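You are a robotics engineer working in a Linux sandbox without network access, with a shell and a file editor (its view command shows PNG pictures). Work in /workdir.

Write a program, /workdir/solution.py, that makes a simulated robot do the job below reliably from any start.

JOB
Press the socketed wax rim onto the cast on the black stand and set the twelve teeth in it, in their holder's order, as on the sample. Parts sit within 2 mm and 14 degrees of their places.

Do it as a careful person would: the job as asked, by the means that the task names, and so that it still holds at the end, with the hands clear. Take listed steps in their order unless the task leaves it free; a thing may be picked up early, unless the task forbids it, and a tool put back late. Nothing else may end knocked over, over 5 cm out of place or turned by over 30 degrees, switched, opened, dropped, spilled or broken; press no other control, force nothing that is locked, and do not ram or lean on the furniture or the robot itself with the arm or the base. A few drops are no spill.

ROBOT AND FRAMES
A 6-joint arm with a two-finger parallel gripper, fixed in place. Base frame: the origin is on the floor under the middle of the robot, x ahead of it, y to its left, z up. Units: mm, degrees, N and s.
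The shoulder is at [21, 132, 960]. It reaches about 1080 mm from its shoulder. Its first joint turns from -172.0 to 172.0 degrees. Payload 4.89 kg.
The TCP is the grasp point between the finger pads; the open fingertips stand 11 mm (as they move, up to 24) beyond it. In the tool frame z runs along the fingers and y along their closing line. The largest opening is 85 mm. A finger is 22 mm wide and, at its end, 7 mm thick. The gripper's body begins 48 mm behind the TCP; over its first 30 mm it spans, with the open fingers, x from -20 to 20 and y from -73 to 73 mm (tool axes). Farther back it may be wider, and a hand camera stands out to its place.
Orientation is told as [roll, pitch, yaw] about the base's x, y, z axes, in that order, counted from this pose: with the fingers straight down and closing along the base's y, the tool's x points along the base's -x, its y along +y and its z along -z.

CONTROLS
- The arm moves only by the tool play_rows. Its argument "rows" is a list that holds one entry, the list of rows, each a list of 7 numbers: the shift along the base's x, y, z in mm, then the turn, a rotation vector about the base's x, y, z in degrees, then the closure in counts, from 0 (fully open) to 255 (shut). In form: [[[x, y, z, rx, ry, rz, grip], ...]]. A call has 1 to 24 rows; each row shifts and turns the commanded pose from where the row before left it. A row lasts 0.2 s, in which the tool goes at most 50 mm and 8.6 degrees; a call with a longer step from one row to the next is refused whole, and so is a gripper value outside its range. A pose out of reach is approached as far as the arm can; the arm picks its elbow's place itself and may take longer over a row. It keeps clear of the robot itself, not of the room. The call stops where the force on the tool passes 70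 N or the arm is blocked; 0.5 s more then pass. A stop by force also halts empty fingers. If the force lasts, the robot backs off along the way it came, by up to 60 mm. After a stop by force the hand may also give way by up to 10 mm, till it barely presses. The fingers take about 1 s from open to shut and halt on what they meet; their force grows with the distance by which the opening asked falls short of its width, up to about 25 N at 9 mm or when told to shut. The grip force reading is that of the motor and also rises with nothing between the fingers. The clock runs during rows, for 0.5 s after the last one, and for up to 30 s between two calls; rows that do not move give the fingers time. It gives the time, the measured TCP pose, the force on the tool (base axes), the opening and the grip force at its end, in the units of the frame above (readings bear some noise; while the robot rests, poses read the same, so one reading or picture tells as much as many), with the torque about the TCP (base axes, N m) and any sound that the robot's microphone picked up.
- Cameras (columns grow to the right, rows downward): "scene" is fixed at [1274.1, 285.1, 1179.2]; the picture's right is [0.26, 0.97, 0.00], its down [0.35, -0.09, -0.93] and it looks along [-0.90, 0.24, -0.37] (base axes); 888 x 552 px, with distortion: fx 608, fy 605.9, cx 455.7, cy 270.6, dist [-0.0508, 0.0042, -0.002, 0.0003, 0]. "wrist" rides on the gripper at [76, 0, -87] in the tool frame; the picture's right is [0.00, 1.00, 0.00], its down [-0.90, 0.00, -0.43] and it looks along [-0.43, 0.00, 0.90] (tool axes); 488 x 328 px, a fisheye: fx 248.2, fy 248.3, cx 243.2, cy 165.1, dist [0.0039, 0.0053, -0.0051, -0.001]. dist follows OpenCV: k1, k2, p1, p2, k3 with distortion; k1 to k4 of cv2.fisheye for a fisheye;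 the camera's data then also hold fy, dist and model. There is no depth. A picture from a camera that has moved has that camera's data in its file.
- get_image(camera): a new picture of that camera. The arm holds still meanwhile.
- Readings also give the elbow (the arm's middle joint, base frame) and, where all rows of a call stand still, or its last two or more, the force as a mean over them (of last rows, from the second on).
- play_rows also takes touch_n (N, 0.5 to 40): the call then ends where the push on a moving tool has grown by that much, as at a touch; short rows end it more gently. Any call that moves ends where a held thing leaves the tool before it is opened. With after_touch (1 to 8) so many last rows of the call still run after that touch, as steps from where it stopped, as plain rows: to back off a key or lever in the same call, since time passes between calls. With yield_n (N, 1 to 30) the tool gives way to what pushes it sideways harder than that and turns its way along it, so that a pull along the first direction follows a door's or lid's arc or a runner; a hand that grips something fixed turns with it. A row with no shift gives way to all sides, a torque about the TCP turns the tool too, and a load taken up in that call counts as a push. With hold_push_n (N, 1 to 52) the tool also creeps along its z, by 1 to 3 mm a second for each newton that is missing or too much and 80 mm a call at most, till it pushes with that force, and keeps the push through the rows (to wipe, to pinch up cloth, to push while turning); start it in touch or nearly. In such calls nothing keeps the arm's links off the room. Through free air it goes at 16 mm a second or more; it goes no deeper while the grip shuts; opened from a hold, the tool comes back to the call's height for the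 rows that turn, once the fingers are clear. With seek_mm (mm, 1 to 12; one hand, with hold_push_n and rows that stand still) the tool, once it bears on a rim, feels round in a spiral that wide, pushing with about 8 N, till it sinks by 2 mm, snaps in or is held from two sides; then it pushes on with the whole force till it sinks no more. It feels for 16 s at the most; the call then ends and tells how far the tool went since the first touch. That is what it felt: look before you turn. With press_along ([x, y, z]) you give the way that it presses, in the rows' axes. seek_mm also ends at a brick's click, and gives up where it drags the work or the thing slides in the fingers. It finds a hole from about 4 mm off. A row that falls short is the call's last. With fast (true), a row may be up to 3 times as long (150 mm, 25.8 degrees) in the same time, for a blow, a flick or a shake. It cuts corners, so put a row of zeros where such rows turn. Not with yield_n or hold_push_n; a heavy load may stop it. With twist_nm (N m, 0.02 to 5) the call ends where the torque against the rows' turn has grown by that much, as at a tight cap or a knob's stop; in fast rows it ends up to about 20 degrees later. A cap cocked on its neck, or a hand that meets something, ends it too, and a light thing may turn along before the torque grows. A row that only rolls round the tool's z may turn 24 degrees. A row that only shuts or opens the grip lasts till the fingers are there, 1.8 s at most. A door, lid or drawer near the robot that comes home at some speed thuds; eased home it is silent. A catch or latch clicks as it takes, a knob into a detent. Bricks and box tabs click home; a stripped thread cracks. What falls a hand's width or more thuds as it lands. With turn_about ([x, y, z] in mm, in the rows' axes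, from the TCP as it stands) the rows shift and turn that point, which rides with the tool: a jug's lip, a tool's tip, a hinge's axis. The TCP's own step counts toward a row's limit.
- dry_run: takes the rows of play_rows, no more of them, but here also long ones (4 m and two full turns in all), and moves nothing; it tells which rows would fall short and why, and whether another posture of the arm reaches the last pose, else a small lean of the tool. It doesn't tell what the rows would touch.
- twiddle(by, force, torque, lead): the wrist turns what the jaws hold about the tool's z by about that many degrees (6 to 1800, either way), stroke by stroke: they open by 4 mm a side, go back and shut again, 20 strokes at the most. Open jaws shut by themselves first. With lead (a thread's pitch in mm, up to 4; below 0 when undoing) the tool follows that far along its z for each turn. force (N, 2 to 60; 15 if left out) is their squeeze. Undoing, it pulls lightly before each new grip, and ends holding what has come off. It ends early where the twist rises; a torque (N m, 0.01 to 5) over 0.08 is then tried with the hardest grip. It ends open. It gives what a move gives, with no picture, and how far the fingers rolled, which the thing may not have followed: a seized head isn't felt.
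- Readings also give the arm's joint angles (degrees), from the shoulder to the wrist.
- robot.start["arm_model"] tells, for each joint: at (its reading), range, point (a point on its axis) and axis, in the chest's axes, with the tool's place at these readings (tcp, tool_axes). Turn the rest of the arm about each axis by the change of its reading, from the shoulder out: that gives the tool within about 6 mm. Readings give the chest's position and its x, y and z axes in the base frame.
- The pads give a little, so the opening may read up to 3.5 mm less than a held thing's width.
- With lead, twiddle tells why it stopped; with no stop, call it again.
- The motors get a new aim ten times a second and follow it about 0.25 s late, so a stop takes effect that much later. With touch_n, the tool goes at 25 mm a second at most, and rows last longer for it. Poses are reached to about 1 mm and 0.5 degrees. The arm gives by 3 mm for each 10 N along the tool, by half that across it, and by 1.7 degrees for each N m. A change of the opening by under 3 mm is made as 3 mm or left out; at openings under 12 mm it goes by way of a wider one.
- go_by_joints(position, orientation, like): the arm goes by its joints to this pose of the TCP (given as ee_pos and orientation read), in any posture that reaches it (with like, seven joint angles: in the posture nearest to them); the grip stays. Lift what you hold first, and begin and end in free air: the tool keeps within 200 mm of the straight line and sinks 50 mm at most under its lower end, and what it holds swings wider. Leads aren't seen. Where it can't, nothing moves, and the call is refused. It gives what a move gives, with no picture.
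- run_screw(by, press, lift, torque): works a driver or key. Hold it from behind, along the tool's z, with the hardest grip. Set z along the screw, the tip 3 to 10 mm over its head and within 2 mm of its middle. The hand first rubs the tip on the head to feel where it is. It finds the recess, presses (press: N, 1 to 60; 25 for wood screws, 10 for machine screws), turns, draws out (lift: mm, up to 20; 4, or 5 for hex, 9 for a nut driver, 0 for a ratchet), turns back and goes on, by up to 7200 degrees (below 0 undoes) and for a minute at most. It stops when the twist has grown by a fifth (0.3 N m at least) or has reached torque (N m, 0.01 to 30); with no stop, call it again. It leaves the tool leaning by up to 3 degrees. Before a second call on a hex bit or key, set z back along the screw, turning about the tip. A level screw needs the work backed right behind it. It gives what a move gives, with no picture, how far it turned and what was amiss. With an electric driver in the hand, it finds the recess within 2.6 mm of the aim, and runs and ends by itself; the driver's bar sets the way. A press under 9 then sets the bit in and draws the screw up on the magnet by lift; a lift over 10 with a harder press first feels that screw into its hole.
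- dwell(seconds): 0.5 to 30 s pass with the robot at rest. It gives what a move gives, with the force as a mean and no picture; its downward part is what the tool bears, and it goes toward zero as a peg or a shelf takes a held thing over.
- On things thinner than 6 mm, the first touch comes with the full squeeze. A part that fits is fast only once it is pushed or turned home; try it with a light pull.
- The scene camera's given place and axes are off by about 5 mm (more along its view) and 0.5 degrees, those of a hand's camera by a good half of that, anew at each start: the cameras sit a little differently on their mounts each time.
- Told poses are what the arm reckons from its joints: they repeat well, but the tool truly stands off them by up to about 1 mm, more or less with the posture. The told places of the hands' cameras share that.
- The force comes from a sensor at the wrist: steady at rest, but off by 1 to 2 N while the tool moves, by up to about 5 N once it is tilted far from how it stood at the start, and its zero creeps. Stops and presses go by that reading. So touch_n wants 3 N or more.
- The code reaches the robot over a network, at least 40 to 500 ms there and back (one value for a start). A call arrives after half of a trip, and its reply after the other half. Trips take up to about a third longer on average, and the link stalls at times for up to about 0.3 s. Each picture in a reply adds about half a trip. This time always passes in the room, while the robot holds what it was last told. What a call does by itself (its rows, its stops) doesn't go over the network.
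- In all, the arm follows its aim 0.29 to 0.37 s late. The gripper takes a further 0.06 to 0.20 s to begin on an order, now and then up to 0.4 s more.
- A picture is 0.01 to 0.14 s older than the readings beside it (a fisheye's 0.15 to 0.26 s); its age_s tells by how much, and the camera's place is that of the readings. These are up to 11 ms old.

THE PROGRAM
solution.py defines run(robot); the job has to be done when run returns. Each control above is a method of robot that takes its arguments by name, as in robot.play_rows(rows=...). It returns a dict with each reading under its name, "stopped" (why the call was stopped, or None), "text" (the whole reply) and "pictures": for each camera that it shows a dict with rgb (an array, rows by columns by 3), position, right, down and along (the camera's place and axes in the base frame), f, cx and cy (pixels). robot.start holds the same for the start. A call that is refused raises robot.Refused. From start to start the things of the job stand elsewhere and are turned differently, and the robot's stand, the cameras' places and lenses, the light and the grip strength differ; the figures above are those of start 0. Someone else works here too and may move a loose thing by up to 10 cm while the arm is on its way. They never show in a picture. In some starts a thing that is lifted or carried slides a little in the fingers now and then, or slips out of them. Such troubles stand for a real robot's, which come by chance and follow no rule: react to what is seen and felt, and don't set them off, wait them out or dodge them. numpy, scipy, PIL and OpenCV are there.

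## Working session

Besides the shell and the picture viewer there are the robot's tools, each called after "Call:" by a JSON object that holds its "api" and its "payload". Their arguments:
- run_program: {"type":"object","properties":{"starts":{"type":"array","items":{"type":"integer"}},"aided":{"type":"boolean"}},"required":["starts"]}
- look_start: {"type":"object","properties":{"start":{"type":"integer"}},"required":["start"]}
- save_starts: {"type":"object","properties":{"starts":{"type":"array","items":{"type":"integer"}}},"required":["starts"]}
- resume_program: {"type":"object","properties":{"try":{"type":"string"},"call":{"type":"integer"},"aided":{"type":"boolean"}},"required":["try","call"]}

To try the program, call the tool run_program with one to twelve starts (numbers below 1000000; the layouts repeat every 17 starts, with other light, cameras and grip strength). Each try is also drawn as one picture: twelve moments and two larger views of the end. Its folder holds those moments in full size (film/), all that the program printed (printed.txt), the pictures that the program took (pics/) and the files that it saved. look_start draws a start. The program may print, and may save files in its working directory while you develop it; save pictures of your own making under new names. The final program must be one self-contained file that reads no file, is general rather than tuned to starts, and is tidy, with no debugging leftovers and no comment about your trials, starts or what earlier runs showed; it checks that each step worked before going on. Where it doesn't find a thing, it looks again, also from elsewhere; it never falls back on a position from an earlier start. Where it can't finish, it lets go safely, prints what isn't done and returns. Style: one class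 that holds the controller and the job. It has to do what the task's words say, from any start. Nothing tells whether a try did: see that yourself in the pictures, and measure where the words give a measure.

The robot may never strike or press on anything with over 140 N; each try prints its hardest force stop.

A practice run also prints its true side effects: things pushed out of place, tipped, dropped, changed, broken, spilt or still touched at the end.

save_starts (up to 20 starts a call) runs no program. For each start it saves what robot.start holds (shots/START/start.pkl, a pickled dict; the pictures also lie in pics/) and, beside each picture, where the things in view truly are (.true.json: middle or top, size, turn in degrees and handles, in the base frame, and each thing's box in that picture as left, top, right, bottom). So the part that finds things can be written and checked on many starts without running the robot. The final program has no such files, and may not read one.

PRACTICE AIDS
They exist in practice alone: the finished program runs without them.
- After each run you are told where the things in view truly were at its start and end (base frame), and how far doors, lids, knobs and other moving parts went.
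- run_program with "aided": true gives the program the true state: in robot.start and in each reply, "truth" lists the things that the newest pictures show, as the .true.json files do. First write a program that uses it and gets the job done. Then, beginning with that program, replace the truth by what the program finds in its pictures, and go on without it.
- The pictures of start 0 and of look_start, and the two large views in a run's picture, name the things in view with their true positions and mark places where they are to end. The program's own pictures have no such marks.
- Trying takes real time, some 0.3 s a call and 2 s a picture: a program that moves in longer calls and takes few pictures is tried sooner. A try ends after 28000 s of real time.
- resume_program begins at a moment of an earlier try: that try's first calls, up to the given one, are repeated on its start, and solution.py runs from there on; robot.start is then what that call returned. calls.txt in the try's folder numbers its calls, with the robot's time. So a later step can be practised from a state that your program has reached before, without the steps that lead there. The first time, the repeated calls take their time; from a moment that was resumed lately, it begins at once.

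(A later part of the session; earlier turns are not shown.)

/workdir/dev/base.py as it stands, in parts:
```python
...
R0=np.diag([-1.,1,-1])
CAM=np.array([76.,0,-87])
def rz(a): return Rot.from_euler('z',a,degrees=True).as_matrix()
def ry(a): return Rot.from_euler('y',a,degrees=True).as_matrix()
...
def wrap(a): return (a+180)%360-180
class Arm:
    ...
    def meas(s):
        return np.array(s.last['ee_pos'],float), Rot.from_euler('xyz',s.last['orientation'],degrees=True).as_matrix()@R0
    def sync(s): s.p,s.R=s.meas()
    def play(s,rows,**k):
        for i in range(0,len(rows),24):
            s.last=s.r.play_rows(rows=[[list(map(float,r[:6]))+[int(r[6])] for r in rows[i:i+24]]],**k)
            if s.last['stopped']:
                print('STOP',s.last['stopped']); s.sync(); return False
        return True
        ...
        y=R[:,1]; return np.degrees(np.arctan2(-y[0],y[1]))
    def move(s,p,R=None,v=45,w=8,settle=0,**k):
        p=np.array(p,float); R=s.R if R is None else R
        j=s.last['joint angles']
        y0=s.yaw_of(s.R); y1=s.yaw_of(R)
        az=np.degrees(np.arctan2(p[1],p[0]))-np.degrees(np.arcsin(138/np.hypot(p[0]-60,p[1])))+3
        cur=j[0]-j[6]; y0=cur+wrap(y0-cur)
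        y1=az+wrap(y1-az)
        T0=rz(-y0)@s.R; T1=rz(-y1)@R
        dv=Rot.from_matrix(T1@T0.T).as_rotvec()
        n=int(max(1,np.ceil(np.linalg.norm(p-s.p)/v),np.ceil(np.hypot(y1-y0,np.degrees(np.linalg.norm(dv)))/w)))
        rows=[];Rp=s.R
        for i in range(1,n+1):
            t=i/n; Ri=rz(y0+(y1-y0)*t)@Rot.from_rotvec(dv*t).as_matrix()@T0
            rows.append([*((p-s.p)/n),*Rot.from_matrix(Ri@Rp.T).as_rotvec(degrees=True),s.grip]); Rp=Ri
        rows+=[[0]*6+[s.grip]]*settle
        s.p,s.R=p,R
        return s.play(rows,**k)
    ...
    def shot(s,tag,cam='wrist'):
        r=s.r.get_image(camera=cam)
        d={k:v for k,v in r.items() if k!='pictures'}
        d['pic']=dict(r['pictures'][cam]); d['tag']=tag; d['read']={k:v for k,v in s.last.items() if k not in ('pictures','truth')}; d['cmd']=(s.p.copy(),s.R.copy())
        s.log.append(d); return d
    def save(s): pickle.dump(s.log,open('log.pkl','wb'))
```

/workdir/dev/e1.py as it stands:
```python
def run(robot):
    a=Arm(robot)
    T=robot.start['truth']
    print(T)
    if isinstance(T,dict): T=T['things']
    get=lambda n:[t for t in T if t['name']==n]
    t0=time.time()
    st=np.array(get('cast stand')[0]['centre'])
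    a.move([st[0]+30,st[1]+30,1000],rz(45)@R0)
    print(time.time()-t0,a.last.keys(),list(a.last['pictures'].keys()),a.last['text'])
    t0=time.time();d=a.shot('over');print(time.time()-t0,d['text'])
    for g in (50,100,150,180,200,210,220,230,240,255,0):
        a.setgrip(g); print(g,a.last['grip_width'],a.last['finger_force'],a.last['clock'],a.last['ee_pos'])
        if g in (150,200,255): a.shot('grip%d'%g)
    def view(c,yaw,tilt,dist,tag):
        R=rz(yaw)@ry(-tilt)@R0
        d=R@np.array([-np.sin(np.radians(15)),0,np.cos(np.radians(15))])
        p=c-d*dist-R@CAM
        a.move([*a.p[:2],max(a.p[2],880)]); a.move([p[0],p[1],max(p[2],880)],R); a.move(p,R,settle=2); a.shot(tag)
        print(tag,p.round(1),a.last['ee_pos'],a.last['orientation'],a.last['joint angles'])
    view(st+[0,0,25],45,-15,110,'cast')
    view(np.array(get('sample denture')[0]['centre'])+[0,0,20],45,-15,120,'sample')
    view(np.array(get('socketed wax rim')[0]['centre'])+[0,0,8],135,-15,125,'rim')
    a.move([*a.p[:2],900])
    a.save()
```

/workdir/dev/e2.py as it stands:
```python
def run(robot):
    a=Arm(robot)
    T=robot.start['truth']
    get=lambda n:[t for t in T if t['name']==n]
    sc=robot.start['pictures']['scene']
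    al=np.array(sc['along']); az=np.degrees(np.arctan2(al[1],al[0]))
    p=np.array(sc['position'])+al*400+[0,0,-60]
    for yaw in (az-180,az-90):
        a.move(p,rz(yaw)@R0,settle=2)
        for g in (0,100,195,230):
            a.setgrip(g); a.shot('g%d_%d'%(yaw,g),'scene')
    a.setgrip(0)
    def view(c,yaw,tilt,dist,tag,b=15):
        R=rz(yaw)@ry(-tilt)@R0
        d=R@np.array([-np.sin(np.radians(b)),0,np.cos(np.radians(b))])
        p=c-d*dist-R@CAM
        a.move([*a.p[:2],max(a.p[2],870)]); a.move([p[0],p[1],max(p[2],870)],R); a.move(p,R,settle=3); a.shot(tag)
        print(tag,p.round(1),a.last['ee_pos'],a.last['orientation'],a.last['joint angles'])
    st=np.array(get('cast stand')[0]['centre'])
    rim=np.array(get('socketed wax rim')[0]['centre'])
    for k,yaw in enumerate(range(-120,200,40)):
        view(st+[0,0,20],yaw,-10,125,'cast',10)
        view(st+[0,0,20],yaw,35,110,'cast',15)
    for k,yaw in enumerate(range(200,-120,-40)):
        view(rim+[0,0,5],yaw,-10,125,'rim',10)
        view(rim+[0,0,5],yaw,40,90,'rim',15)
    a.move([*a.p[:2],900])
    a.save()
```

Call:
{"api": "run_program", "payload": {"starts": [10], "aided": true}}

```text
start 10: the program ran to its end; ended at 191 s after 148 calls; force stops 0; side effects: none; picture: runs/004_start10/film.png
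truly, at the start (base frame, mm): cast stand middle [562.0, 481.0, 809.0], turned -40.0 degrees; large cheek tooth middle [565.0, 374.0, 787.0], turned 72.0 degrees; small cheek tooth middle [595.0, 566.0, 784.0], turned 11.0 degrees; small cheek tooth middle [582.0, 601.0, 795.0], turned 121.0 degrees; pointed tooth middle [481.0, 597.0, 788.0], turned -123.0 degrees; narrow front tooth middle [635.0, 513.0, 783.0], turned 76.0 degrees; wide front tooth middle [686.0, 490.0, 796.0], turned -35.0 degrees; wide front tooth middle [636.0, 441.0, 783.0], turned 66.0 degrees; narrow front tooth middle [495.0, 514.0, 787.0], turned 2.0 degrees; pointed tooth middle [613.0, 537.0, 783.0], turned 65.0 degrees; small cheek tooth middle [613.0, 644.0, 787.0], turned 110.0 degrees; small cheek tooth middle [435.0, 611.0, 787.0], turned -156.0 degrees; large cheek tooth middle [439.0, 515.0, 787.0], turned 151.0 degrees; socketed wax rim middle [426.0, 694.0, 788.0], turned -57.0 degrees; sample denture middle [675.0, 364.0, 803.0], turned -49.0 degrees
truly, at the end (base frame, mm): cast stand middle [562.0, 481.0, 809.0], turned -40.0 degrees; large cheek tooth middle [565.0, 374.0, 787.0], turned 72.0 degrees; small cheek tooth middle [595.0, 566.0, 784.0], turned 11.0 degrees; small cheek tooth middle [582.0, 601.0, 795.0], turned 121.0 degrees; pointed tooth middle [481.0, 597.0, 788.0], turned -123.0 degrees; narrow front tooth middle [635.0, 513.0, 783.0], turned 76.0 degrees; wide front tooth middle [686.0, 490.0, 796.0], turned -35.0 degrees; wide front tooth middle [636.0, 441.0, 783.0], turned 66.0 degrees; narrow front tooth middle [495.0, 514.0, 787.0], turned 2.0 degrees; pointed tooth middle [613.0, 537.0, 783.0], turned 65.0 degrees; small cheek tooth middle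 [613.0, 644.0, 787.0], turned 110.0 degrees; small cheek tooth middle [435.0, 611.0, 787.0], turned -156.0 degrees; large cheek tooth middle [439.0, 515.0, 787.0], turned 151.0 degrees; socketed wax rim middle [426.0, 694.0, 788.0], turned -57.0 degrees; tall snuffing thimble middle [594.0, 721.0, 797.0], turned -45.0 degrees; hot rim plate middle [568.0, 803.0, 789.0], turned -42.0 degrees
truly, parts that move: top drawer slides from 0 (shut) to 320 (open) mm: 0 at the start, 0 to 0 on the way, 0 at the end
872. ] [581.8, 498.3, 868.9] [0.0, -35.1, 40.0] [31.3, 33.8, 0.0, 106.8, 175.4, 85.1, -7.1]
cast [572.4 539.8 855.1] [570.5, 539.2, 851.5] [0.1, 10.0, 80.1] [38.3, 46.1, 0.0, 66.7, 105.2, 96.6, -41.3]
cast [566.8 508.5 872. ] [565.5, 507.6, 868.1] [0.1, -35.0, 79.9] [24.9, 33.1, 0.0, 103.8, 158.8, 61.9, -49.6]
cast [532.1 532.7 855.1] [530.8, 532.0, 850.9] [0.1, 9.8, 120.3] [40.9, 39.7, 0.0, 79.9, 117.7, 99.6, -79.1]
cast [548.1 505.2 872. ] [547.0, 504.9, 867.6] [-0.3, -35.1, 120.4] [23.2, 35.6, 0.0, 90.7, 121.6, 55.1, -98.6]
cast [505.9 501.4 855.1] [504.6, 500.9, 850.2] [0.1, 9.9, 160.0] [40.0, 32.8, 0.0, 94.4, 132.1, 98.6, -120.3]
cast [535.8 490.5 872. ] [534.6, 490.0, 867.8] [-0.2, -34.8, 160.4] [25.9, 43.0, 0.0, 71.3, 88.4, 65.8, -140.1]
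rim [369.9 673.6 819.1] [369.3, 672.9, 814.3] [0.0, 9.8, -159.8] [56.8, 42.4, 0.0, 84.4, 134.6, 95.8, -143.8]
rim [388.  680.2 826.8] [387.2, 679.5, 821.4] [0.1, -40.0, -159.8] [48.3, 67.9, 0.0, 29.9, 61.2, 72.4, -157.7]
rim [369.9 714.4 819.1] [368.9, 713.0, 813.9] [-0.1, 9.8, 160.3] [59.7, 49.0, 0.0, 70.0, 120.9, 99.6, -100.8]
rim [388.  707.8 826.8] [387.1, 706.8, 821.3] [-0.2, -40.1, 160.1] [44.5, 54.5, 0.0, 60.6, 95.4, 54.4, -121.9]
rim [396.1 745.7 819.1] [395.7, 744.3, 813.7] [-0.2, 10.0, 120.1] [58.9, 57.8, 0.0, 51.0, 104.1, 98.8, -60.8]
rim [405.8 729.  826.8] [405.7, 727.9, 821.3] [-0.1, -39.9, 120.0] [43.9, 48.7, 0.0, 81.6, 141.7, 51.6, -72.1]
rim [436.4 752.8 819.1] [435.9, 751.1, 814.2] [0.1, 10.0, 80.5] [55.4, 65.2, 0.0, 35.2, 91.2, 94.1, -24.7]
rim [433.  733.8 826.8] [432.1, 732.1, 821.8] [-0.3, -39.9, 80.1] [47.8, 48.5, 0.0, 89.8, 173.7, 70.2, -25.8]
rim [471.8 732.4 819.1] [471.3, 730.6, 814.1] [0.3, 9.8, 40.1] [50.8, 64.4, 0.0, 36.6, 91.4, 87.9, 10.5]
rim [457.  720.  826.8] [456.5, 718.4, 821.4] [-0.1, -39.9, 40.3] [54.4, 49.7, 0.0, 88.2, 176.9, 99.2, 11.0]
rim [485.7 694.  819.1] [484.6, 691.8, 813.9] [-0.1, 9.9, 0.3] [46.8, 56.6, 0.0, 52.7, 102.3, 82.9, 46.1]
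rim [466.4 694.  826.8] [465.9, 691.7, 821.8] [0.0, -39.9, 0.3] [59.6, 51.6, 0.0, 79.0, 153.8, 123.4, 52.2]
rim [471.8 655.6 819.1] [471.4, 653.3, 814.1] [0.0, 9.8, -40.0] [44.7, 47.7, 0.0, 71.7, 118.4, 80.3, 84.7]
rim [457.  668.  826.8] [456.2, 665.9, 821.4] [0.1, -39.8, -40.1] [60.6, 56.2, 0.0, 60.2, 107.7, 129.0, 103.8]
rim [436.4 635.2 819.1] [436.0, 632.3, 814.2] [-0.2, 9.9, -79.6] [46.0, 41.3, 0.0, 85.8, 132.8, 81.9, 126.1]
rim [433.  654.2 826.8] [432.5, 651.6, 821.7] [0.0, -40.2, -79.7] [58.0, 67.8, 0.0, 31.1, 66.9, 115.7, 145.3]
```

```bash
cd /workdir; head -12 runs/004_start10/printed.txt; python3 -c "
import cv2,numpy as np,pickle
L=pickle.load(open('runs/004_start10/log.pkl','rb'))
ims=[cv2.resize(np.clip((d['pic']['rgb'][0:460,250:650,::-1]/255.)**0.6*255,0,255).astype(np.uint8),None,fx=1.25,fy=1.25,interpolation=cv2.INTER_CUBIC) for d in L[:8]]
cv2.imwrite('v/a.png',np.vstack([np.hstack(ims[0:4]),np.hstack(ims[4:8])]))
ims=[cv2.resize(d['pic']['rgb'][20:230,120:370,::-1],None,fx=2,fy=2,interpolation=cv2.INTER_CUBIC) for d in L[9::2]]
cv2.imwrite('v/b.png',np.vstack([np.hstack(ims[i*4:i*4+4]) for i in range(4)]))
"
```

```text
cast [532.1 429.3 855.1] [531.2, 429.4, 855.0] [0.0, 10.0, -120.1] [28.2, 26.7, 0.0, 105.1, 140.3, 84.8, 148.7]
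cast [548.1 456.8 872. ] [547.0, 456.7, 871.6] [0.1, -34.9, -120.4] [36.4, 50.6, 0.0, 55.1, 73.0, 103.2, 160.6]
cast [572.4 422.2 855.1] [571.0, 422.5, 853.9] [0.1, 10.1, -80.3] [24.3, 30.7, 0.0, 96.7, 130.1, 80.3, 104.9]
cast [566.8 453.5 872. ] [565.8, 453.6, 871.0] [-0.1, -34.9, -79.7] [40.6, 44.4, 0.0, 69.8, 94.8, 119.5, 125.5]
cast [607.8 442.6 855.1] [606.4, 442.1, 853.1] [0.0, 10.0, -39.9] [24.8, 37.9, 0.0, 82.2, 115.7, 80.9, 64.4]
cast [583.4 463.1 872. ] [582.0, 463.0, 870.3] [0.3, -35.0, -40.1] [41.9, 38.4, 0.0, 88.5, 132.8, 124.6, 80.1]
cast [621.7 481.  855.1] [620.8, 480.5, 852.7] [-0.1, 9.9, 0.0] [28.6, 44.9, 0.0, 68.3, 104.5, 85.3, 28.2]
cast [589.9 481.  872. ] [588.9, 480.4, 869.7] [0.1, -34.8, 0.1] [38.3, 35.6, 0.0, 101.1, 165.4, 110.6, 32.9]
cast [607.8 519.4 855.1] [606.3, 518.6, 852.8] [0.1, 9.7, 40.0] [33.6, 48.1, 0.0, 62.3, 100.7, 90.9, -6.4]
cast [583.4 498.9 872. ] [581.8, 498.3, 868.9] [0.0, -35.1, 40.0] [31.3, 33.8, 0.0, 106.8, 175.4, 85.1, -7.1]
cast [572.4 539.8 855.1] [570.5, 539.2, 851.5] [0.1, 10.0, 80.1] [38.3, 46.1, 0.0, 66.7, 105.2, 96.6, -41.3]
cast [566.8 508.5 872. ] [565.5, 507.6, 868.1] [0.1, -35.0, 79.9] [24.9, 33.1, 0.0, 103.8, 158.8, 61.9, -49.6]
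```

View /workdir/v/a.png

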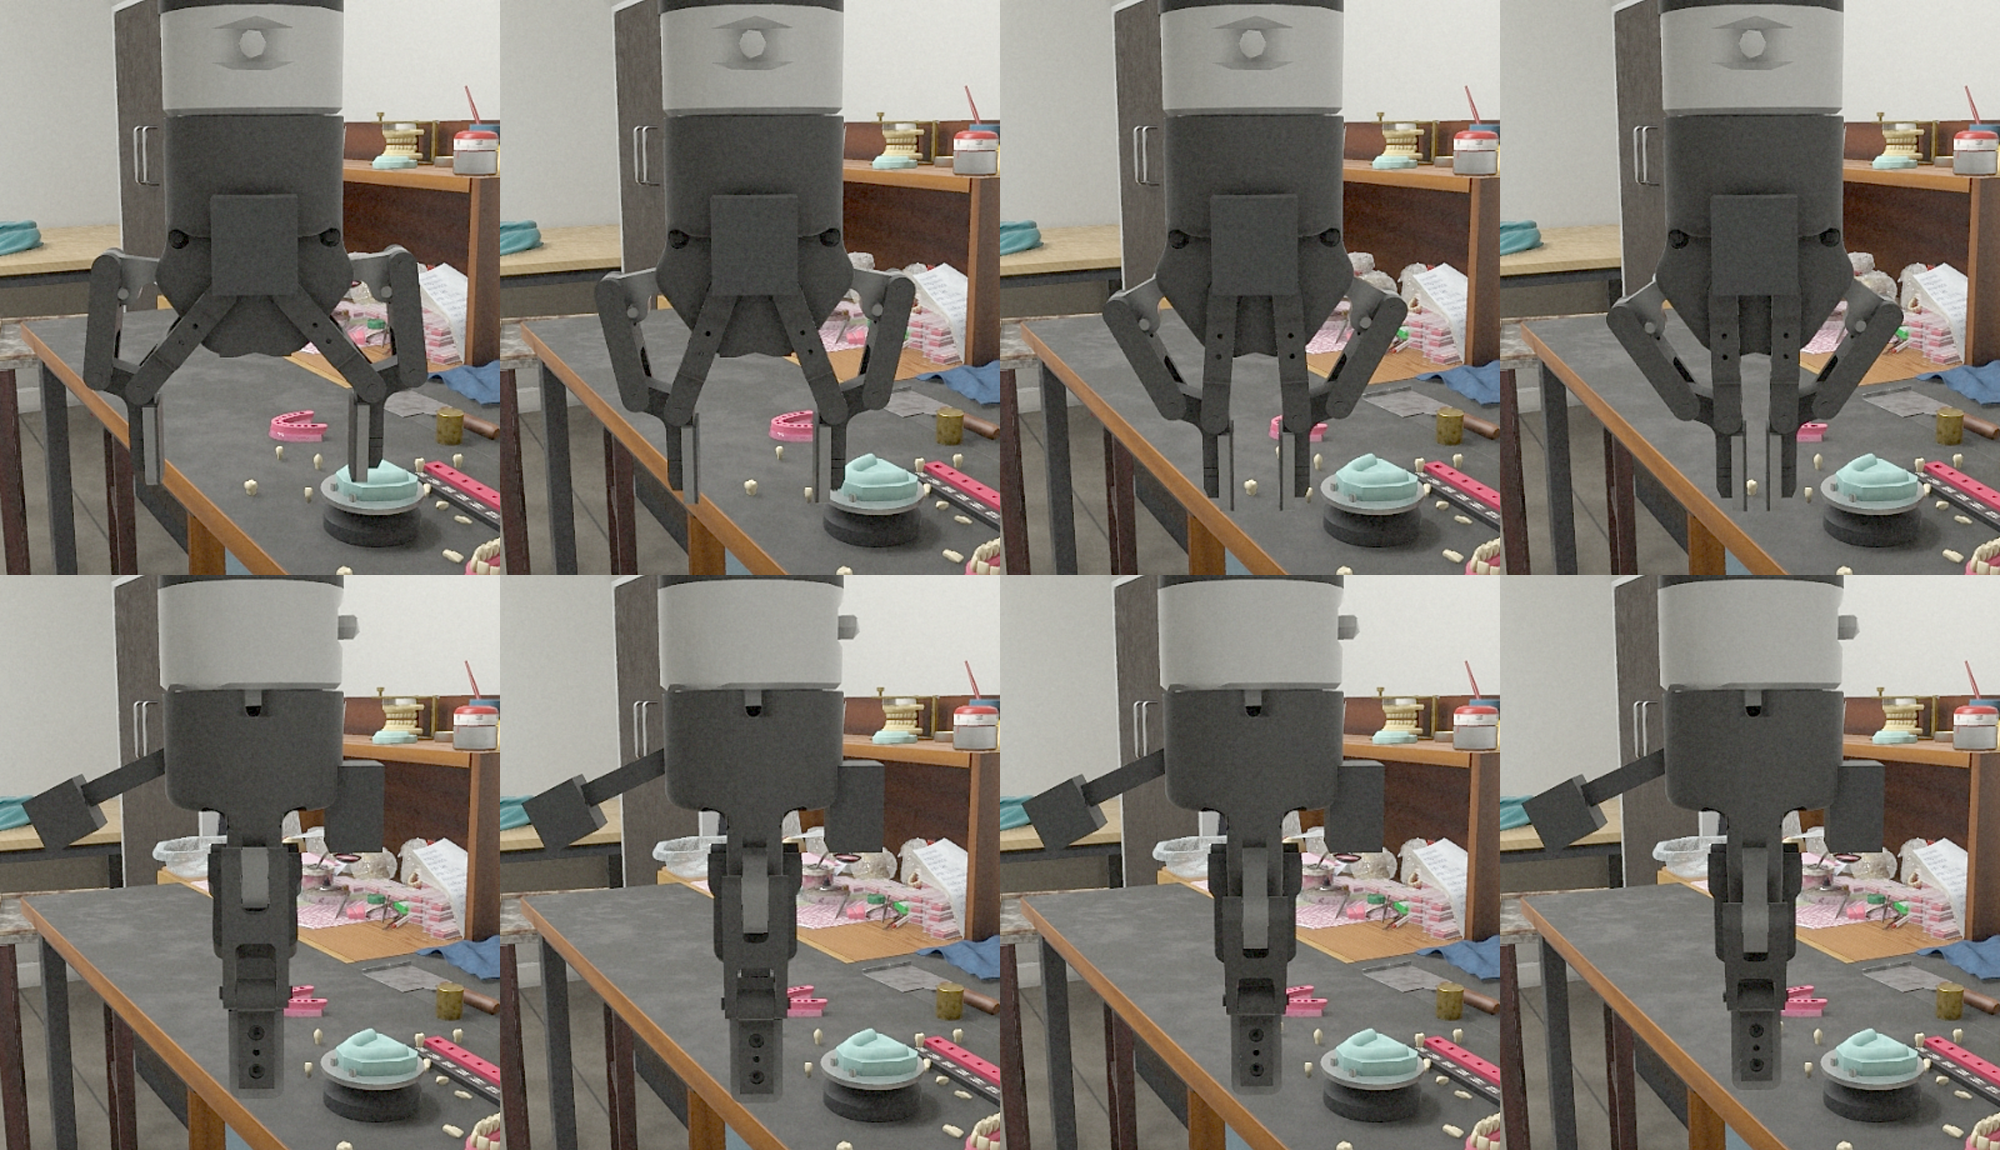

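View /workdir/v/b.png

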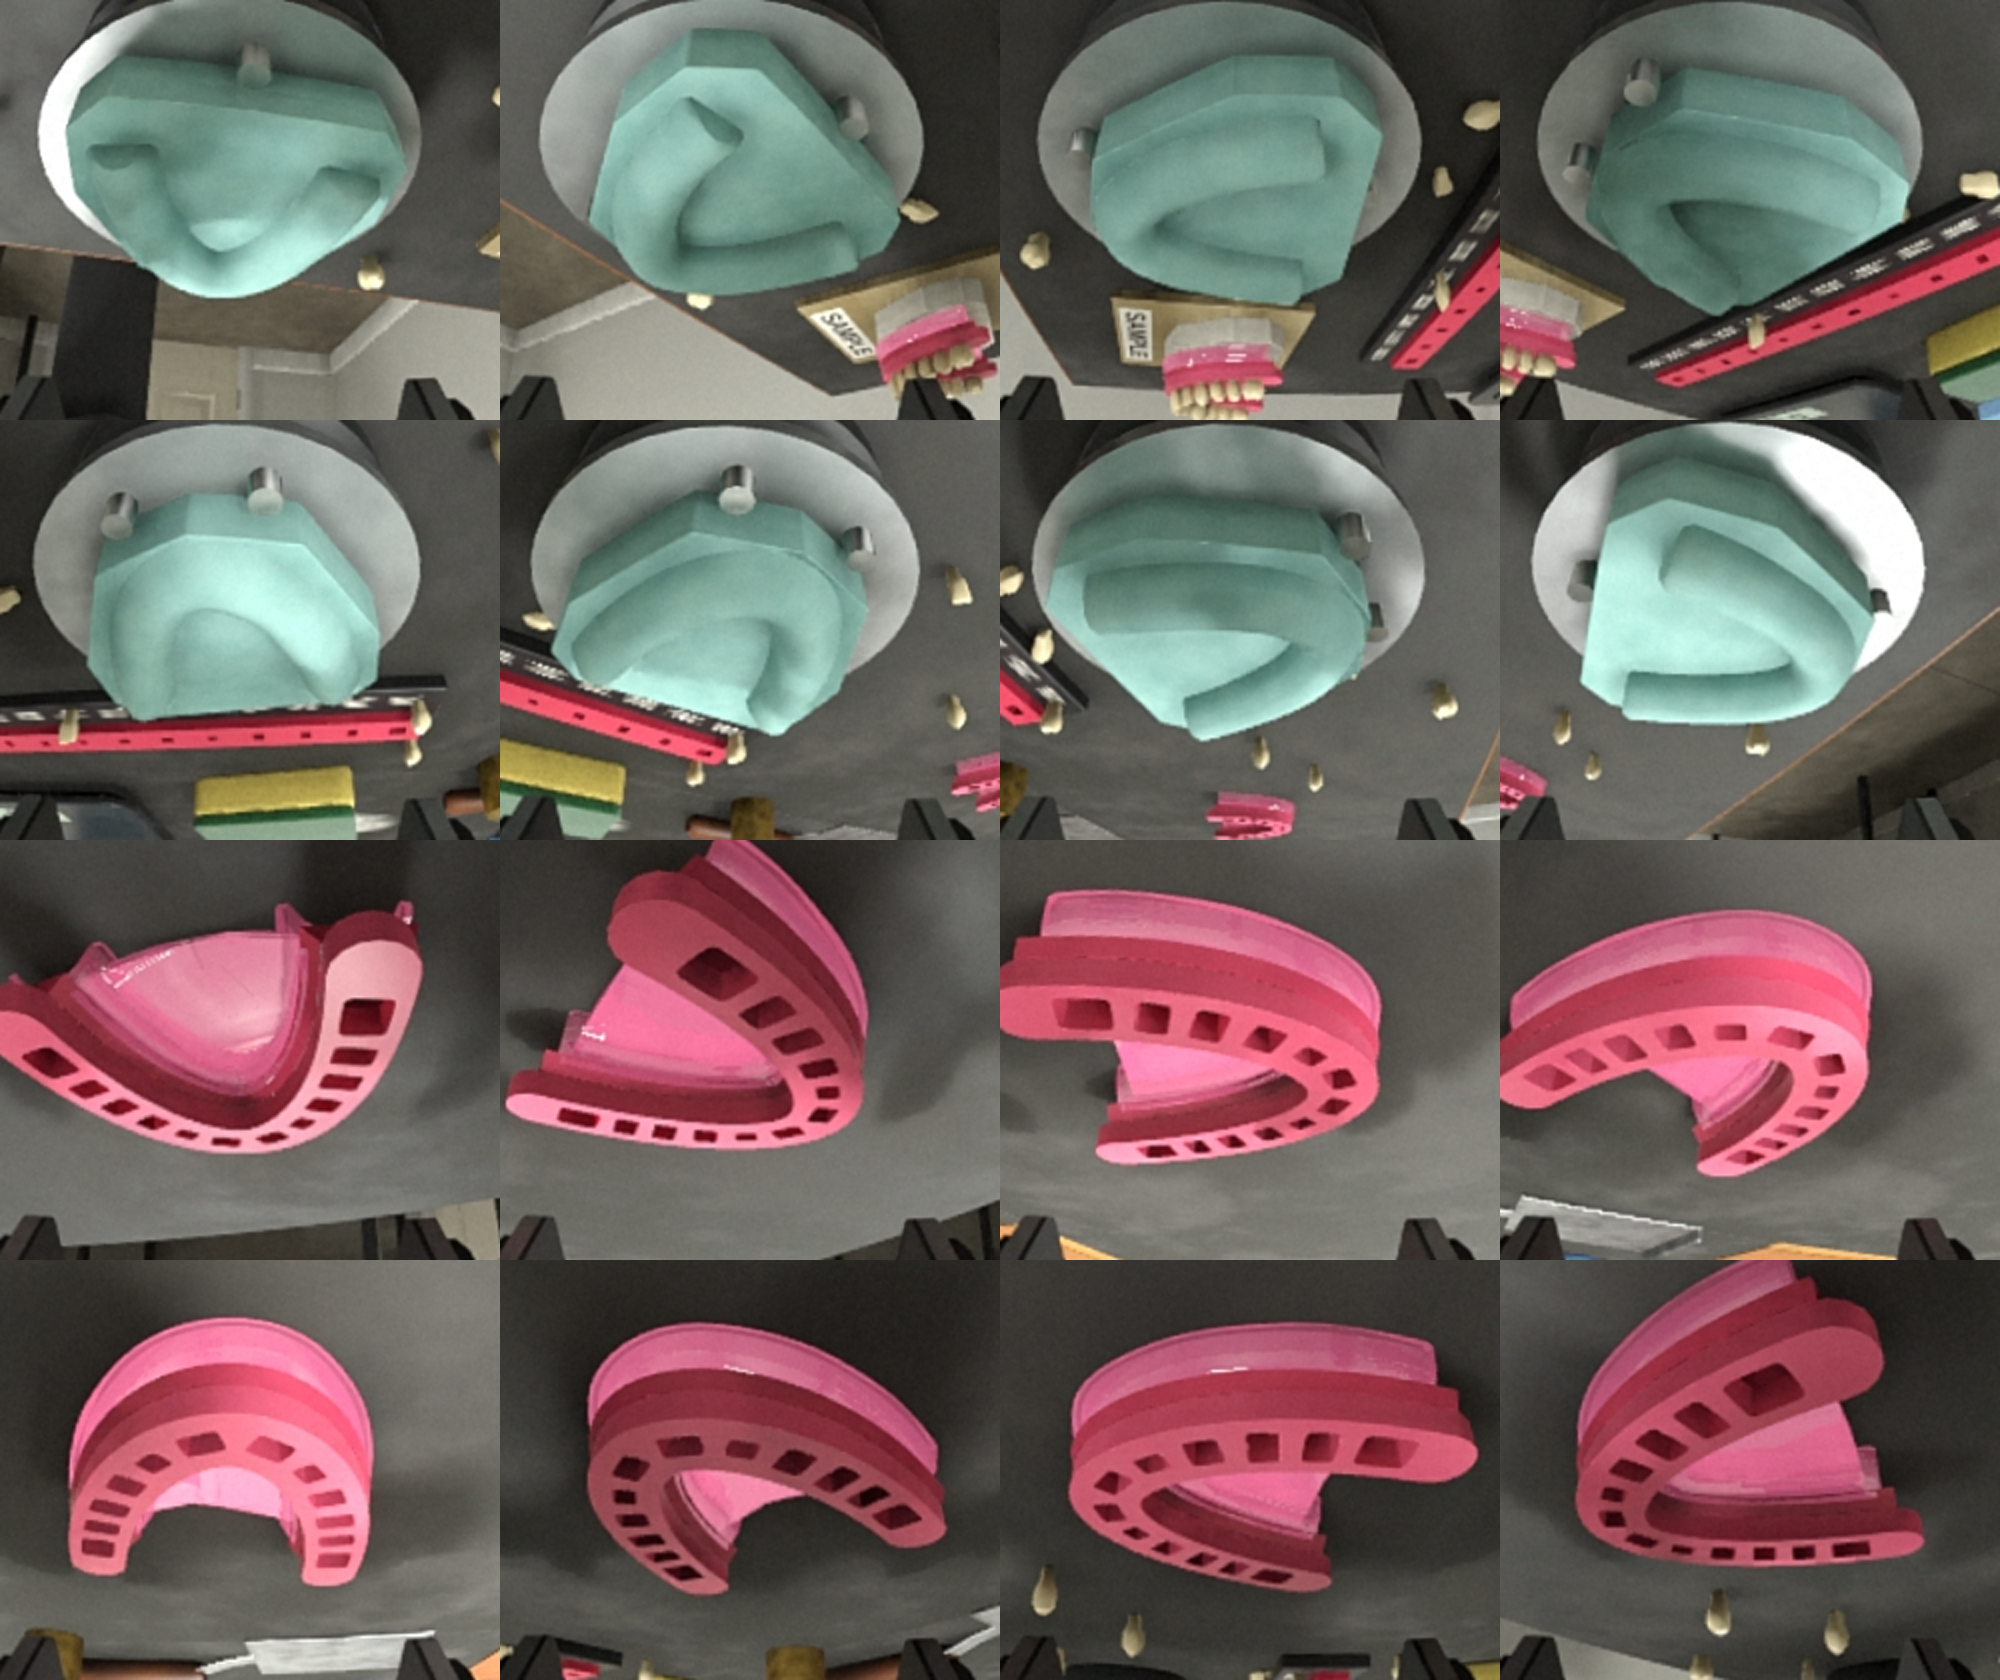

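```bash
cd /workdir; cat > dev/g1.py <<'EOF'
import cv2,numpy as np,pickle
from base import *
L=pickle.load(open('../runs/004_start10/log.pkl','rb'))
def proj(pic,P):
    R=np.array([pic['right'],pic['down'],pic['along']])
    q=(P.reshape(-1,3)-pic['position'])@R.T
    K=np.array([[pic['f'],0,pic['cx']],[0,pic['fy'],pic['cy']],[0,0,1]])
    return cv2.projectPoints(q,np.zeros(3),np.zeros(3),K,np.array(pic['dist']))[0].reshape(*P.shape[:-1],2)
out=[]
for i,ax in ((0,1),(2,1),(7,0)):
    d=L[i]; p=np.array(d['read']['ee_pos']); R=Rot.from_euler('xyz',d['read']['orientation'],degrees=True).as_matrix()@R0
    S=4;lo,hi=(-80,80) if ax else (-70,110)
    u,v=np.meshgrid(np.arange(lo,hi,1/S),np.arange(-170,40,1/S))
    P=p+u[...,None]*R[:,ax]+v[...,None]*R[:,2]
    m=proj(d['pic'],P).astype(np.float32)
    im=cv2.remap(d['pic']['rgb'][:,:,::-1].copy(),m,None,cv2.INTER_CUBIC)
    im=((im/255.)**0.55*255).astype(np.uint8)
    for a in range(lo,hi,10):
        im[::3,(a-lo)*S]=(0,255,255); cv2.putText(im,str(a),((a-lo)*S,12),0,.4,(0,0,255))
    for a in range(-170,40,10):
        im[(a+170)*S,::3]=(0,255,255); cv2.putText(im,str(a),(0,(a+170)*S),0,.4,(0,0,255))
    out.append(im); print(d['read']['grip_width'])
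cv2.imwrite('../v/a.png',np.hstack(out))
EOF
cd dev; python3 g1.py; python3 -c "
import pickle,numpy as np
from base import *
for s in range(17):
    d=pickle.load(open(f'../shots/{s}/start.pkl','rb')); w=d['pictures']['wrist']
    R=Rot.from_euler('xyz',d['orientation'],degrees=True).as_matrix()@R0
    print(s,w['f'],w['fy'],w['cx'],w['cy'],w['dist'],(R.T@(w['position']-d['ee_pos'])).round(1),(R.T@w['along']).round(3),(R.T@w['right']).round(3))
L=pickle.load(open('../runs/004_start10/log.pkl','rb'))
for l in L[8:20]:
    d=l['read'];w=l['pic']
    R=Rot.from_euler('xyz',d['orientation'],degrees=True).as_matrix()@R0
    print((R.T@(w['position']-d['ee_pos'])).round(2),(R.T@w['along']).round(4),(R.T@w['right']).round(4),w['position'],w['along'])
"
```

```text
85.2
20.5
8.7
0 248.2 248.3 243.2 165.1 [ 0.0039  0.0053 -0.0051 -0.001 ] [ 75.6  -0.8 -85.6] [-0.431  0.001  0.902] [-0.     1.    -0.001]
1 248.2 248.3 243.2 165.1 [ 0.0039  0.0053 -0.0051 -0.001 ] [ 75.7   0.5 -85.8] [-0.428 -0.001  0.904] [0.    1.    0.001]
2 248.2 248.3 243.2 165.1 [ 0.0039  0.0053 -0.0051 -0.001 ] [ 76.7  -1.  -85.4] [-0.431  0.001  0.902] [ 0.001  1.    -0.   ]
3 248.2 248.3 243.2 165.1 [ 0.0039  0.0053 -0.0051 -0.001 ] [ 75.4  -0.3 -86.1] [-0.431 -0.003  0.902] [-0.001  1.     0.002]
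4 248.2 248.3 243.2 165.1 [ 0.0039  0.0053 -0.0051 -0.001 ] [ 77.1   0.6 -85.7] [-0.432  0.     0.902] [-0.001  1.    -0.   ]
5 248.2 248.3 243.2 165.1 [ 0.0039  0.0053 -0.0051 -0.001 ] [ 76.    0.8 -85.6] [-0.432  0.     0.902] [ 0.  1. -0.]
6 248.2 248.3 243.2 165.1 [ 0.0039  0.0053 -0.0051 -0.001 ] [ 77.1   0.1 -85.8] [-0.431  0.001  0.902] [ 0.     1.    -0.001]
7 248.2 248.3 243.2 165.1 [ 0.0039  0.0053 -0.0051 -0.001 ] [ 76.7   0.6 -85.9] [-0.431 -0.001  0.903] [-0.     1.     0.001]
8 248.2 248.3 243.2 165.1 [ 0.0039  0.0053 -0.0051 -0.001 ] [ 77.3   0.2 -85.6] [-0.43   0.001  0.903] [-0.001  1.    -0.001]
9 248.2 248.3 243.2 165.1 [ 0.0039  0.0053 -0.0051 -0.001 ] [ 75.7   0.4 -85.8] [-0.43  -0.     0.903] [-0.  1.  0.]
10 248.2 248.3 243.2 165.1 [ 0.0039  0.0053 -0.0051 -0.001 ] [ 77.1  -0.4 -85.9] [-0.43  -0.     0.903] [-0.001  1.    -0.   ]
11 248.2 248.3 243.2 165.1 [ 0.0039  0.0053 -0.0051 -0.001 ] [ 77.    0.4 -85.8] [-0.43   0.001  0.903] [ 0.     1.    -0.002]
12 248.2 248.3 243.2 165.1 [ 0.0039  0.0053 -0.0051 -0.001 ] [ 76.9   0.7 -86. ] [-0.431  0.     0.902] [0. 1. 0.]
13 248.2 248.3 243.2 165.1 [ 0.0039  0.0053 -0.0051 -0.001 ] [ 75.8  -0.9 -86. ] [-0.43   0.     0.903] [ 0.  1. -0.]
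14 248.2 248.3 243.2 165.1 [ 0.0039  0.0053 -0.0051 -0.001 ] [ 76.5   1.3 -86. ] [-0.431 -0.001  0.903] [-0.001  1.     0.001]
15 248.2 248.3 243.2 165.1 [ 0.0039  0.0053 -0.0051 -0.001 ] [ 75.4  -0.3 -85.6] [-0.43   0.     0.903] [-0.  1. -0.]
16 248.2 248.3 243.2 165.1 [ 0.0039  0.0053 -0.0051 -0.001 ] [ 76.3  -1.2 -85.6] [-0.431 -0.     0.902] [-0.001  1.    -0.   ]
[ 75.55  -0.49 -85.99] [-0.4299 -0.      0.9029] [-1.300e-03  9.999e-01 -6.000e-04] [560.6 481.1 952.8] [-0.1337 -0.2306 -0.9638]
[ 76.35  -0.93 -85.82] [-4.301e-01  5.000e-04  9.028e-01] [ 1.e-04  1.e+00 -5.e-04] [602.6 553.6 898.3] [-0.4381 -0.7508 -0.4944]
[ 75.97  -1.   -85.81] [-4.302e-01  7.000e-04  9.028e-01] [-9.0e-04  1.0e+00 -1.3e-03] [559.8 481.2 951.7] [ 0.0469 -0.261  -0.9642]
[ 76.55  -0.65 -85.83] [-4.293e-01 -4.000e-04  9.032e-01] [-1.1000e-03  1.0001e+00 -1.0000e-04] [545.3 563.6 897.6] [ 0.1534 -0.8552 -0.4952]
[ 76.67  -0.34 -85.89] [-4.293e-01 -4.000e-04  9.032e-01] [-7.e-04  1.e+00 -0.e+00] [559.7 480.7 951. ] [ 0.2038 -0.1709 -0.964 ]
[ 77.37  -0.65 -86.41] [-0.4305 -0.0011  0.9026] [-1.5e-03  1.0e+00  4.0e-04] [494.9 534.9 896.7] [ 0.6681 -0.5578 -0.4924]
[ 77.07  -0.35 -85.62] [-0.4301  0.0013  0.9028] [ 1.0e-04  1.0e+00 -1.4e-03] [559.6 480.3 950.3] [ 2.685e-01 -3.000e-04 -9.633e-01]
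[ 7.769e+01 -5.000e-02 -8.639e+01] [-4.311e-01 -5.000e-04  9.023e-01] [-1.5e-03  1.0e+00 -1.0e-04] [475.8 480.  896.3] [ 0.869   0.0026 -0.4949]
[ 76.99   0.17 -85.55] [-4.312e-01  8.000e-04  9.023e-01] [-4.0e-04  1.0e+00 -1.1e-03] [559.2 479.1 950.1] [ 0.2076  0.1773 -0.962 ]
[ 77.01   0.36 -86.51] [-0.4304 -0.0013  0.9026] [-1.e-03  1.e+00  9.e-04] [495.2 426.1 895.4] [ 0.6682  0.559  -0.491 ]
[ 76.57   0.76 -85.81] [-4.304e-01 -4.000e-04  9.027e-01] [-1.3e-03  1.0e+00 -1.0e-04] [559.5 479.7 949.3] [ 0.0448  0.2633 -0.9637]
[ 77.03   0.8  -86.41] [-4.312e-01 -5.000e-04  9.023e-01] [-2.e-04  1.e+00  4.e-04] [545.1 396.8 894.7] [ 0.1517  0.8575 -0.4918]
```

View /workdir/v/a.png

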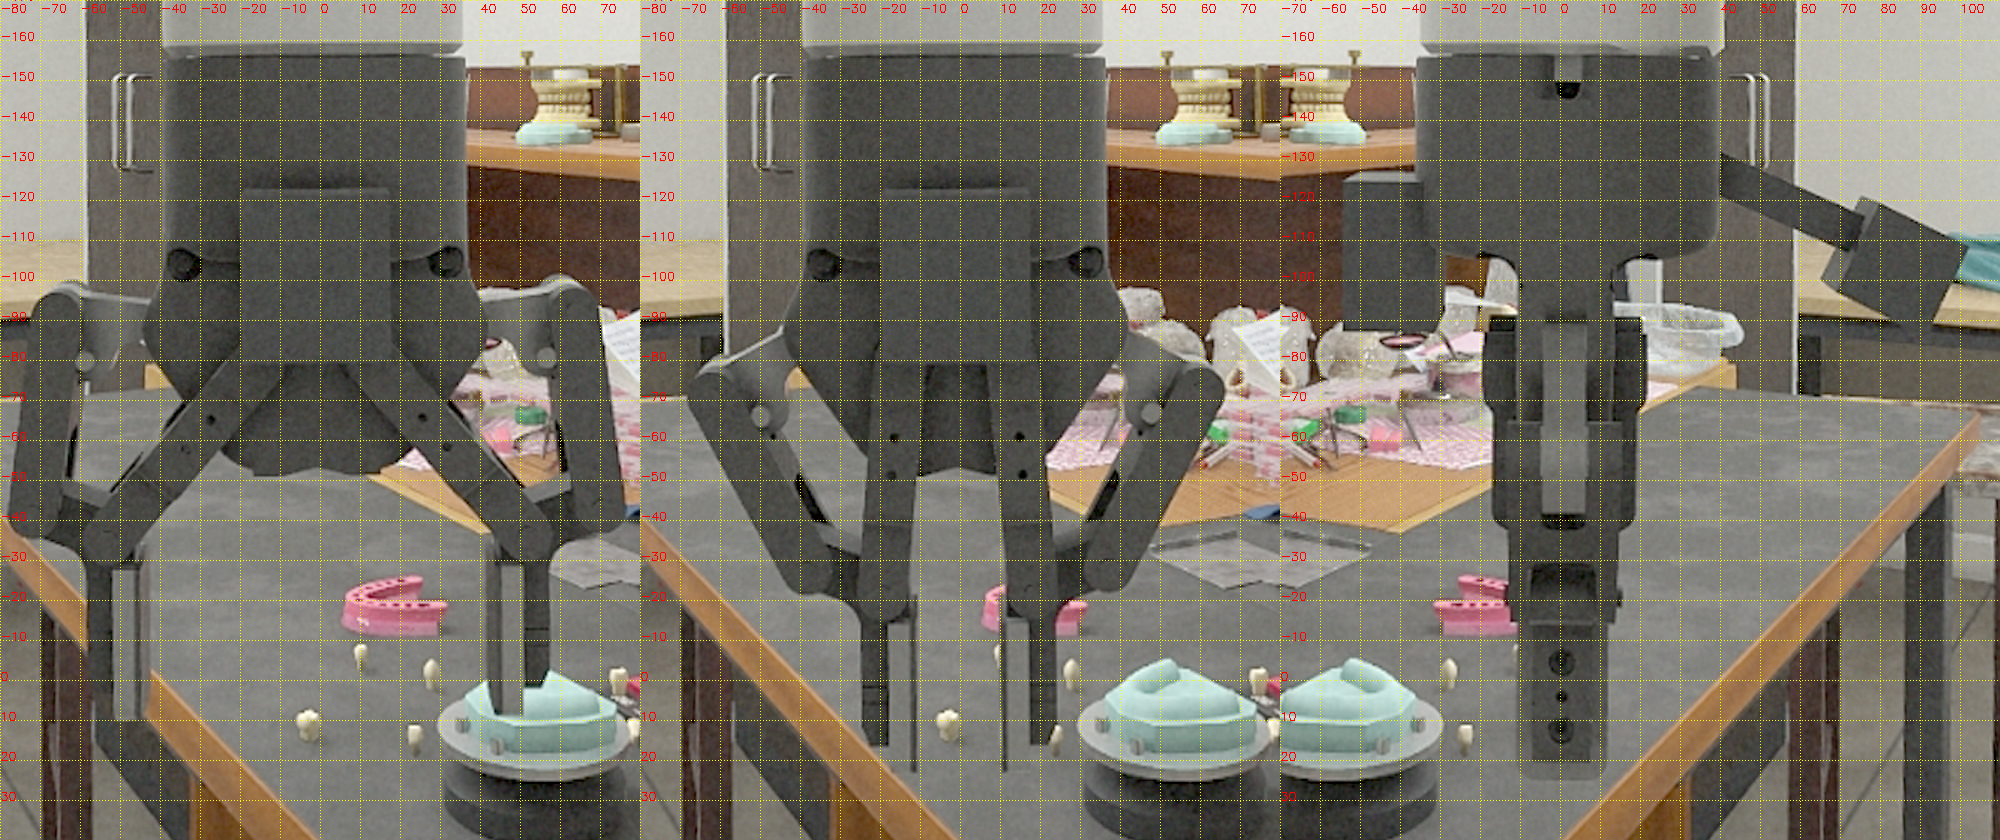

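```bash
cd /workdir; cat >> dev/base.py <<'EOF'

class Kin:
    def __init__(s,start):
        m=start['arm_model']; k=[0,1,3,4,5,6]
        s.at=np.array(m['at'])[k]; s.rng=np.array(m['range'])[k]
        o=np.array(start['chest position'])
        s.pt=np.array(m['point'])[k]+o; s.ax=np.array(m['axis'])[k]; s.ax/=np.linalg.norm(s.ax,axis=1)[:,None]
        s.tcp=np.array(m['tcp'])+o; s.R=np.array(m['tool_axes']).T
    def fk(s,q):
        Rs=Rot.from_rotvec(s.ax*np.radians(q-s.at)[:,None]).as_matrix()
        R=np.eye(3);t=np.zeros(3);P=[];A=[]
        for i in range(6):
            P.append(R@s.pt[i]+t);A.append(R@s.ax[i])
            t=R@(s.pt[i]-Rs[i]@s.pt[i])+t; R=R@Rs[i]
        return R@s.tcp+t,R@s.R,np.array(P),np.array(A)
    def ik(s,p,R):
        az=np.degrees(np.arctan2(p[1],p[0]-60))-12
        y=R[:,1]; yaw=np.degrees(np.arctan2(-y[0],y[1]))
        q=np.array([az,45,70,115,90,wrap(az-yaw)],float)
        for it in range(40):
            c,Rc,P,A=s.fk(q)
            e=np.r_[p-c,300*Rot.from_matrix(R@Rc.T).as_rotvec()]
            if np.abs(e).max()<.2:
                q[5]=wrap(q[5])
                if np.all(q>s.rng[:,0]+4) and np.all(q<s.rng[:,1]-4): return q,P
                return None
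            J=np.vstack([np.cross(A,c-P).T,300*A.T])
            d=np.degrees(np.linalg.solve(J.T@J+10*np.eye(6),J.T@e))
            q+=d*min(1,20/np.abs(d).max()); q[2]=max(q[2],2)
        return None
def box(x,y,z,st=5):
    g=np.meshgrid(*[np.linspace(a,b,int(np.ceil((b-a)/st))+1) for a,b in (x,y,z)])
    return np.stack(g,-1).reshape(-1,3)
def hand(w):
    tip=np.interp(w,[0,20,52,70,85],[24,24,21,16.5,11]);h=w/2
    f=np.vstack([box((-11,11),(h,h+7.5),(tip-38,tip)),box((-8,8),(h,h+14),(tip-40,tip-6)),box((-15,15),(h,h+35),(tip-60,tip-40)),box((-20,20),(0,75),(-100,-40),10)])
    return np.vstack([f,f*[1,-1,1],box((-55,42),(-42,42),(-240,-85),15),box((62,102),(-14,14),(-122,-84),7)])
EOF
python3 - <<'EOF'
import re
s=open('/workdir/dev/base.py').read()
s=s.replace("        j=s.last['joint angles']\n","        j=s.last['joint angles']; s.sync()\n")
s=s.replace("def move(s,p,R=None,v=45,w=8,settle=0,**k):","def move(s,p,R=None,v=45,w=8,settle=0,q=None,**k):")
s=s.replace("        y1=az+wrap(y1-az)\n","        if q is not None: az=q[0]-q[5]\n        elif abs(wrap(y1-y0))<3: az=y0\n        y1=az+wrap(y1-az)\n")
open('/workdir/dev/base.py','w').write(s)
EOF
cat > dev/e3.py <<'EOF'
def run(robot):
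    a=Arm(robot);K=Kin(robot.start)
    a.move([560,460,1020],rz(45)@R0,settle=2)
    T=a.shot('over')['truth']
    T=T+[t for t in robot.start['truth'] if t['centre'] not in [u['centre'] for u in T]]
    print(a.last['ee_pos'])
    for d in ([0,0,0],[0,0,0],[.2,0,0],[.2,0,0],[-.2,0,0],[-.2,0,0],[0,.3,0],[0,-.3,0],[0,0,.3],[0,0,-.3],[0,0,-5],[0,0,5],[0,0,-5],[0,0,5]):
        a.play([d+[0,0,0,0]]); print(d,a.last['ee_pos'],a.last['orientation'])
    hold=np.array([550.,481]) 
    for t in T:
        if t['name']=='tooth holder': hold=np.array(t['centre'][:2])
    print('holder',hold,[t['name'] for t in T])
    obs=[(np.array(t['centre'][:2]),max(t['size'][:2])/2+6,t['foot_top_z'][1]+5) for t in T if t['name'] not in('tooth holder','hot rim plate')]
    obs.append((hold+[25,-188],60,832))
    H=hand(85)
    def free(p,R):
        r=K.ik(p,R)
        if r is None: return None
        q,P=r
        X=np.vstack([H@R.T+p]+[P[i]+box((-50,50),(-50,50),(-70,-70),50) for i in (3,4,5)])
        h=np.full(len(X),799.)
        v=(X[:,:2]-hold)@[.707,.707]
        h[v>35]=820;h[v>180]=960
        for c,r,z in obs:
            m=np.hypot(*(X[:,:2]-c).T)<r; h[m]=np.maximum(h[m],z)
        return q if np.all(X[:,2]>h) else None
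    def view(c,yaw,tilt,dist,ang,tag):
        R=rz(yaw)@ry(-tilt)@R0
        d=rz(yaw)@np.array([np.sin(np.radians(ang)),0,-np.cos(np.radians(ang))])
        p=c-d*dist-R@CAM
        q=free(p,R)
        if q is None: return False
        a.move([*a.p[:2],max(a.p[2],875)]); a.move([p[0],p[1],max(p[2],875)],R,q=q); a.move(p,R,settle=2); a.shot(tag)
        return True
    for i,t in enumerate([t for t in T if t['name'].endswith('tooth')]):
        c=np.array(t['centre']);n=0
        for yaw in range(-120,210,30)[::1 if i%2 else -1]:
            y=t['yaw']+30*round((yaw-t['yaw'])/30)
            n+=view(c,y,48,52,55,(t,y,'side')) or view(c,y,38,62,45,(t,y,'mid'))
        for yaw in (0,90):
            view(c,yaw,30,72,10,(t,yaw,'top'))
        print(t,n)
    a.move([*a.p[:2],900])
    a.save()
EOF
cat dev/base.py dev/e3.py > solution.py
```

```text
(no output)
```

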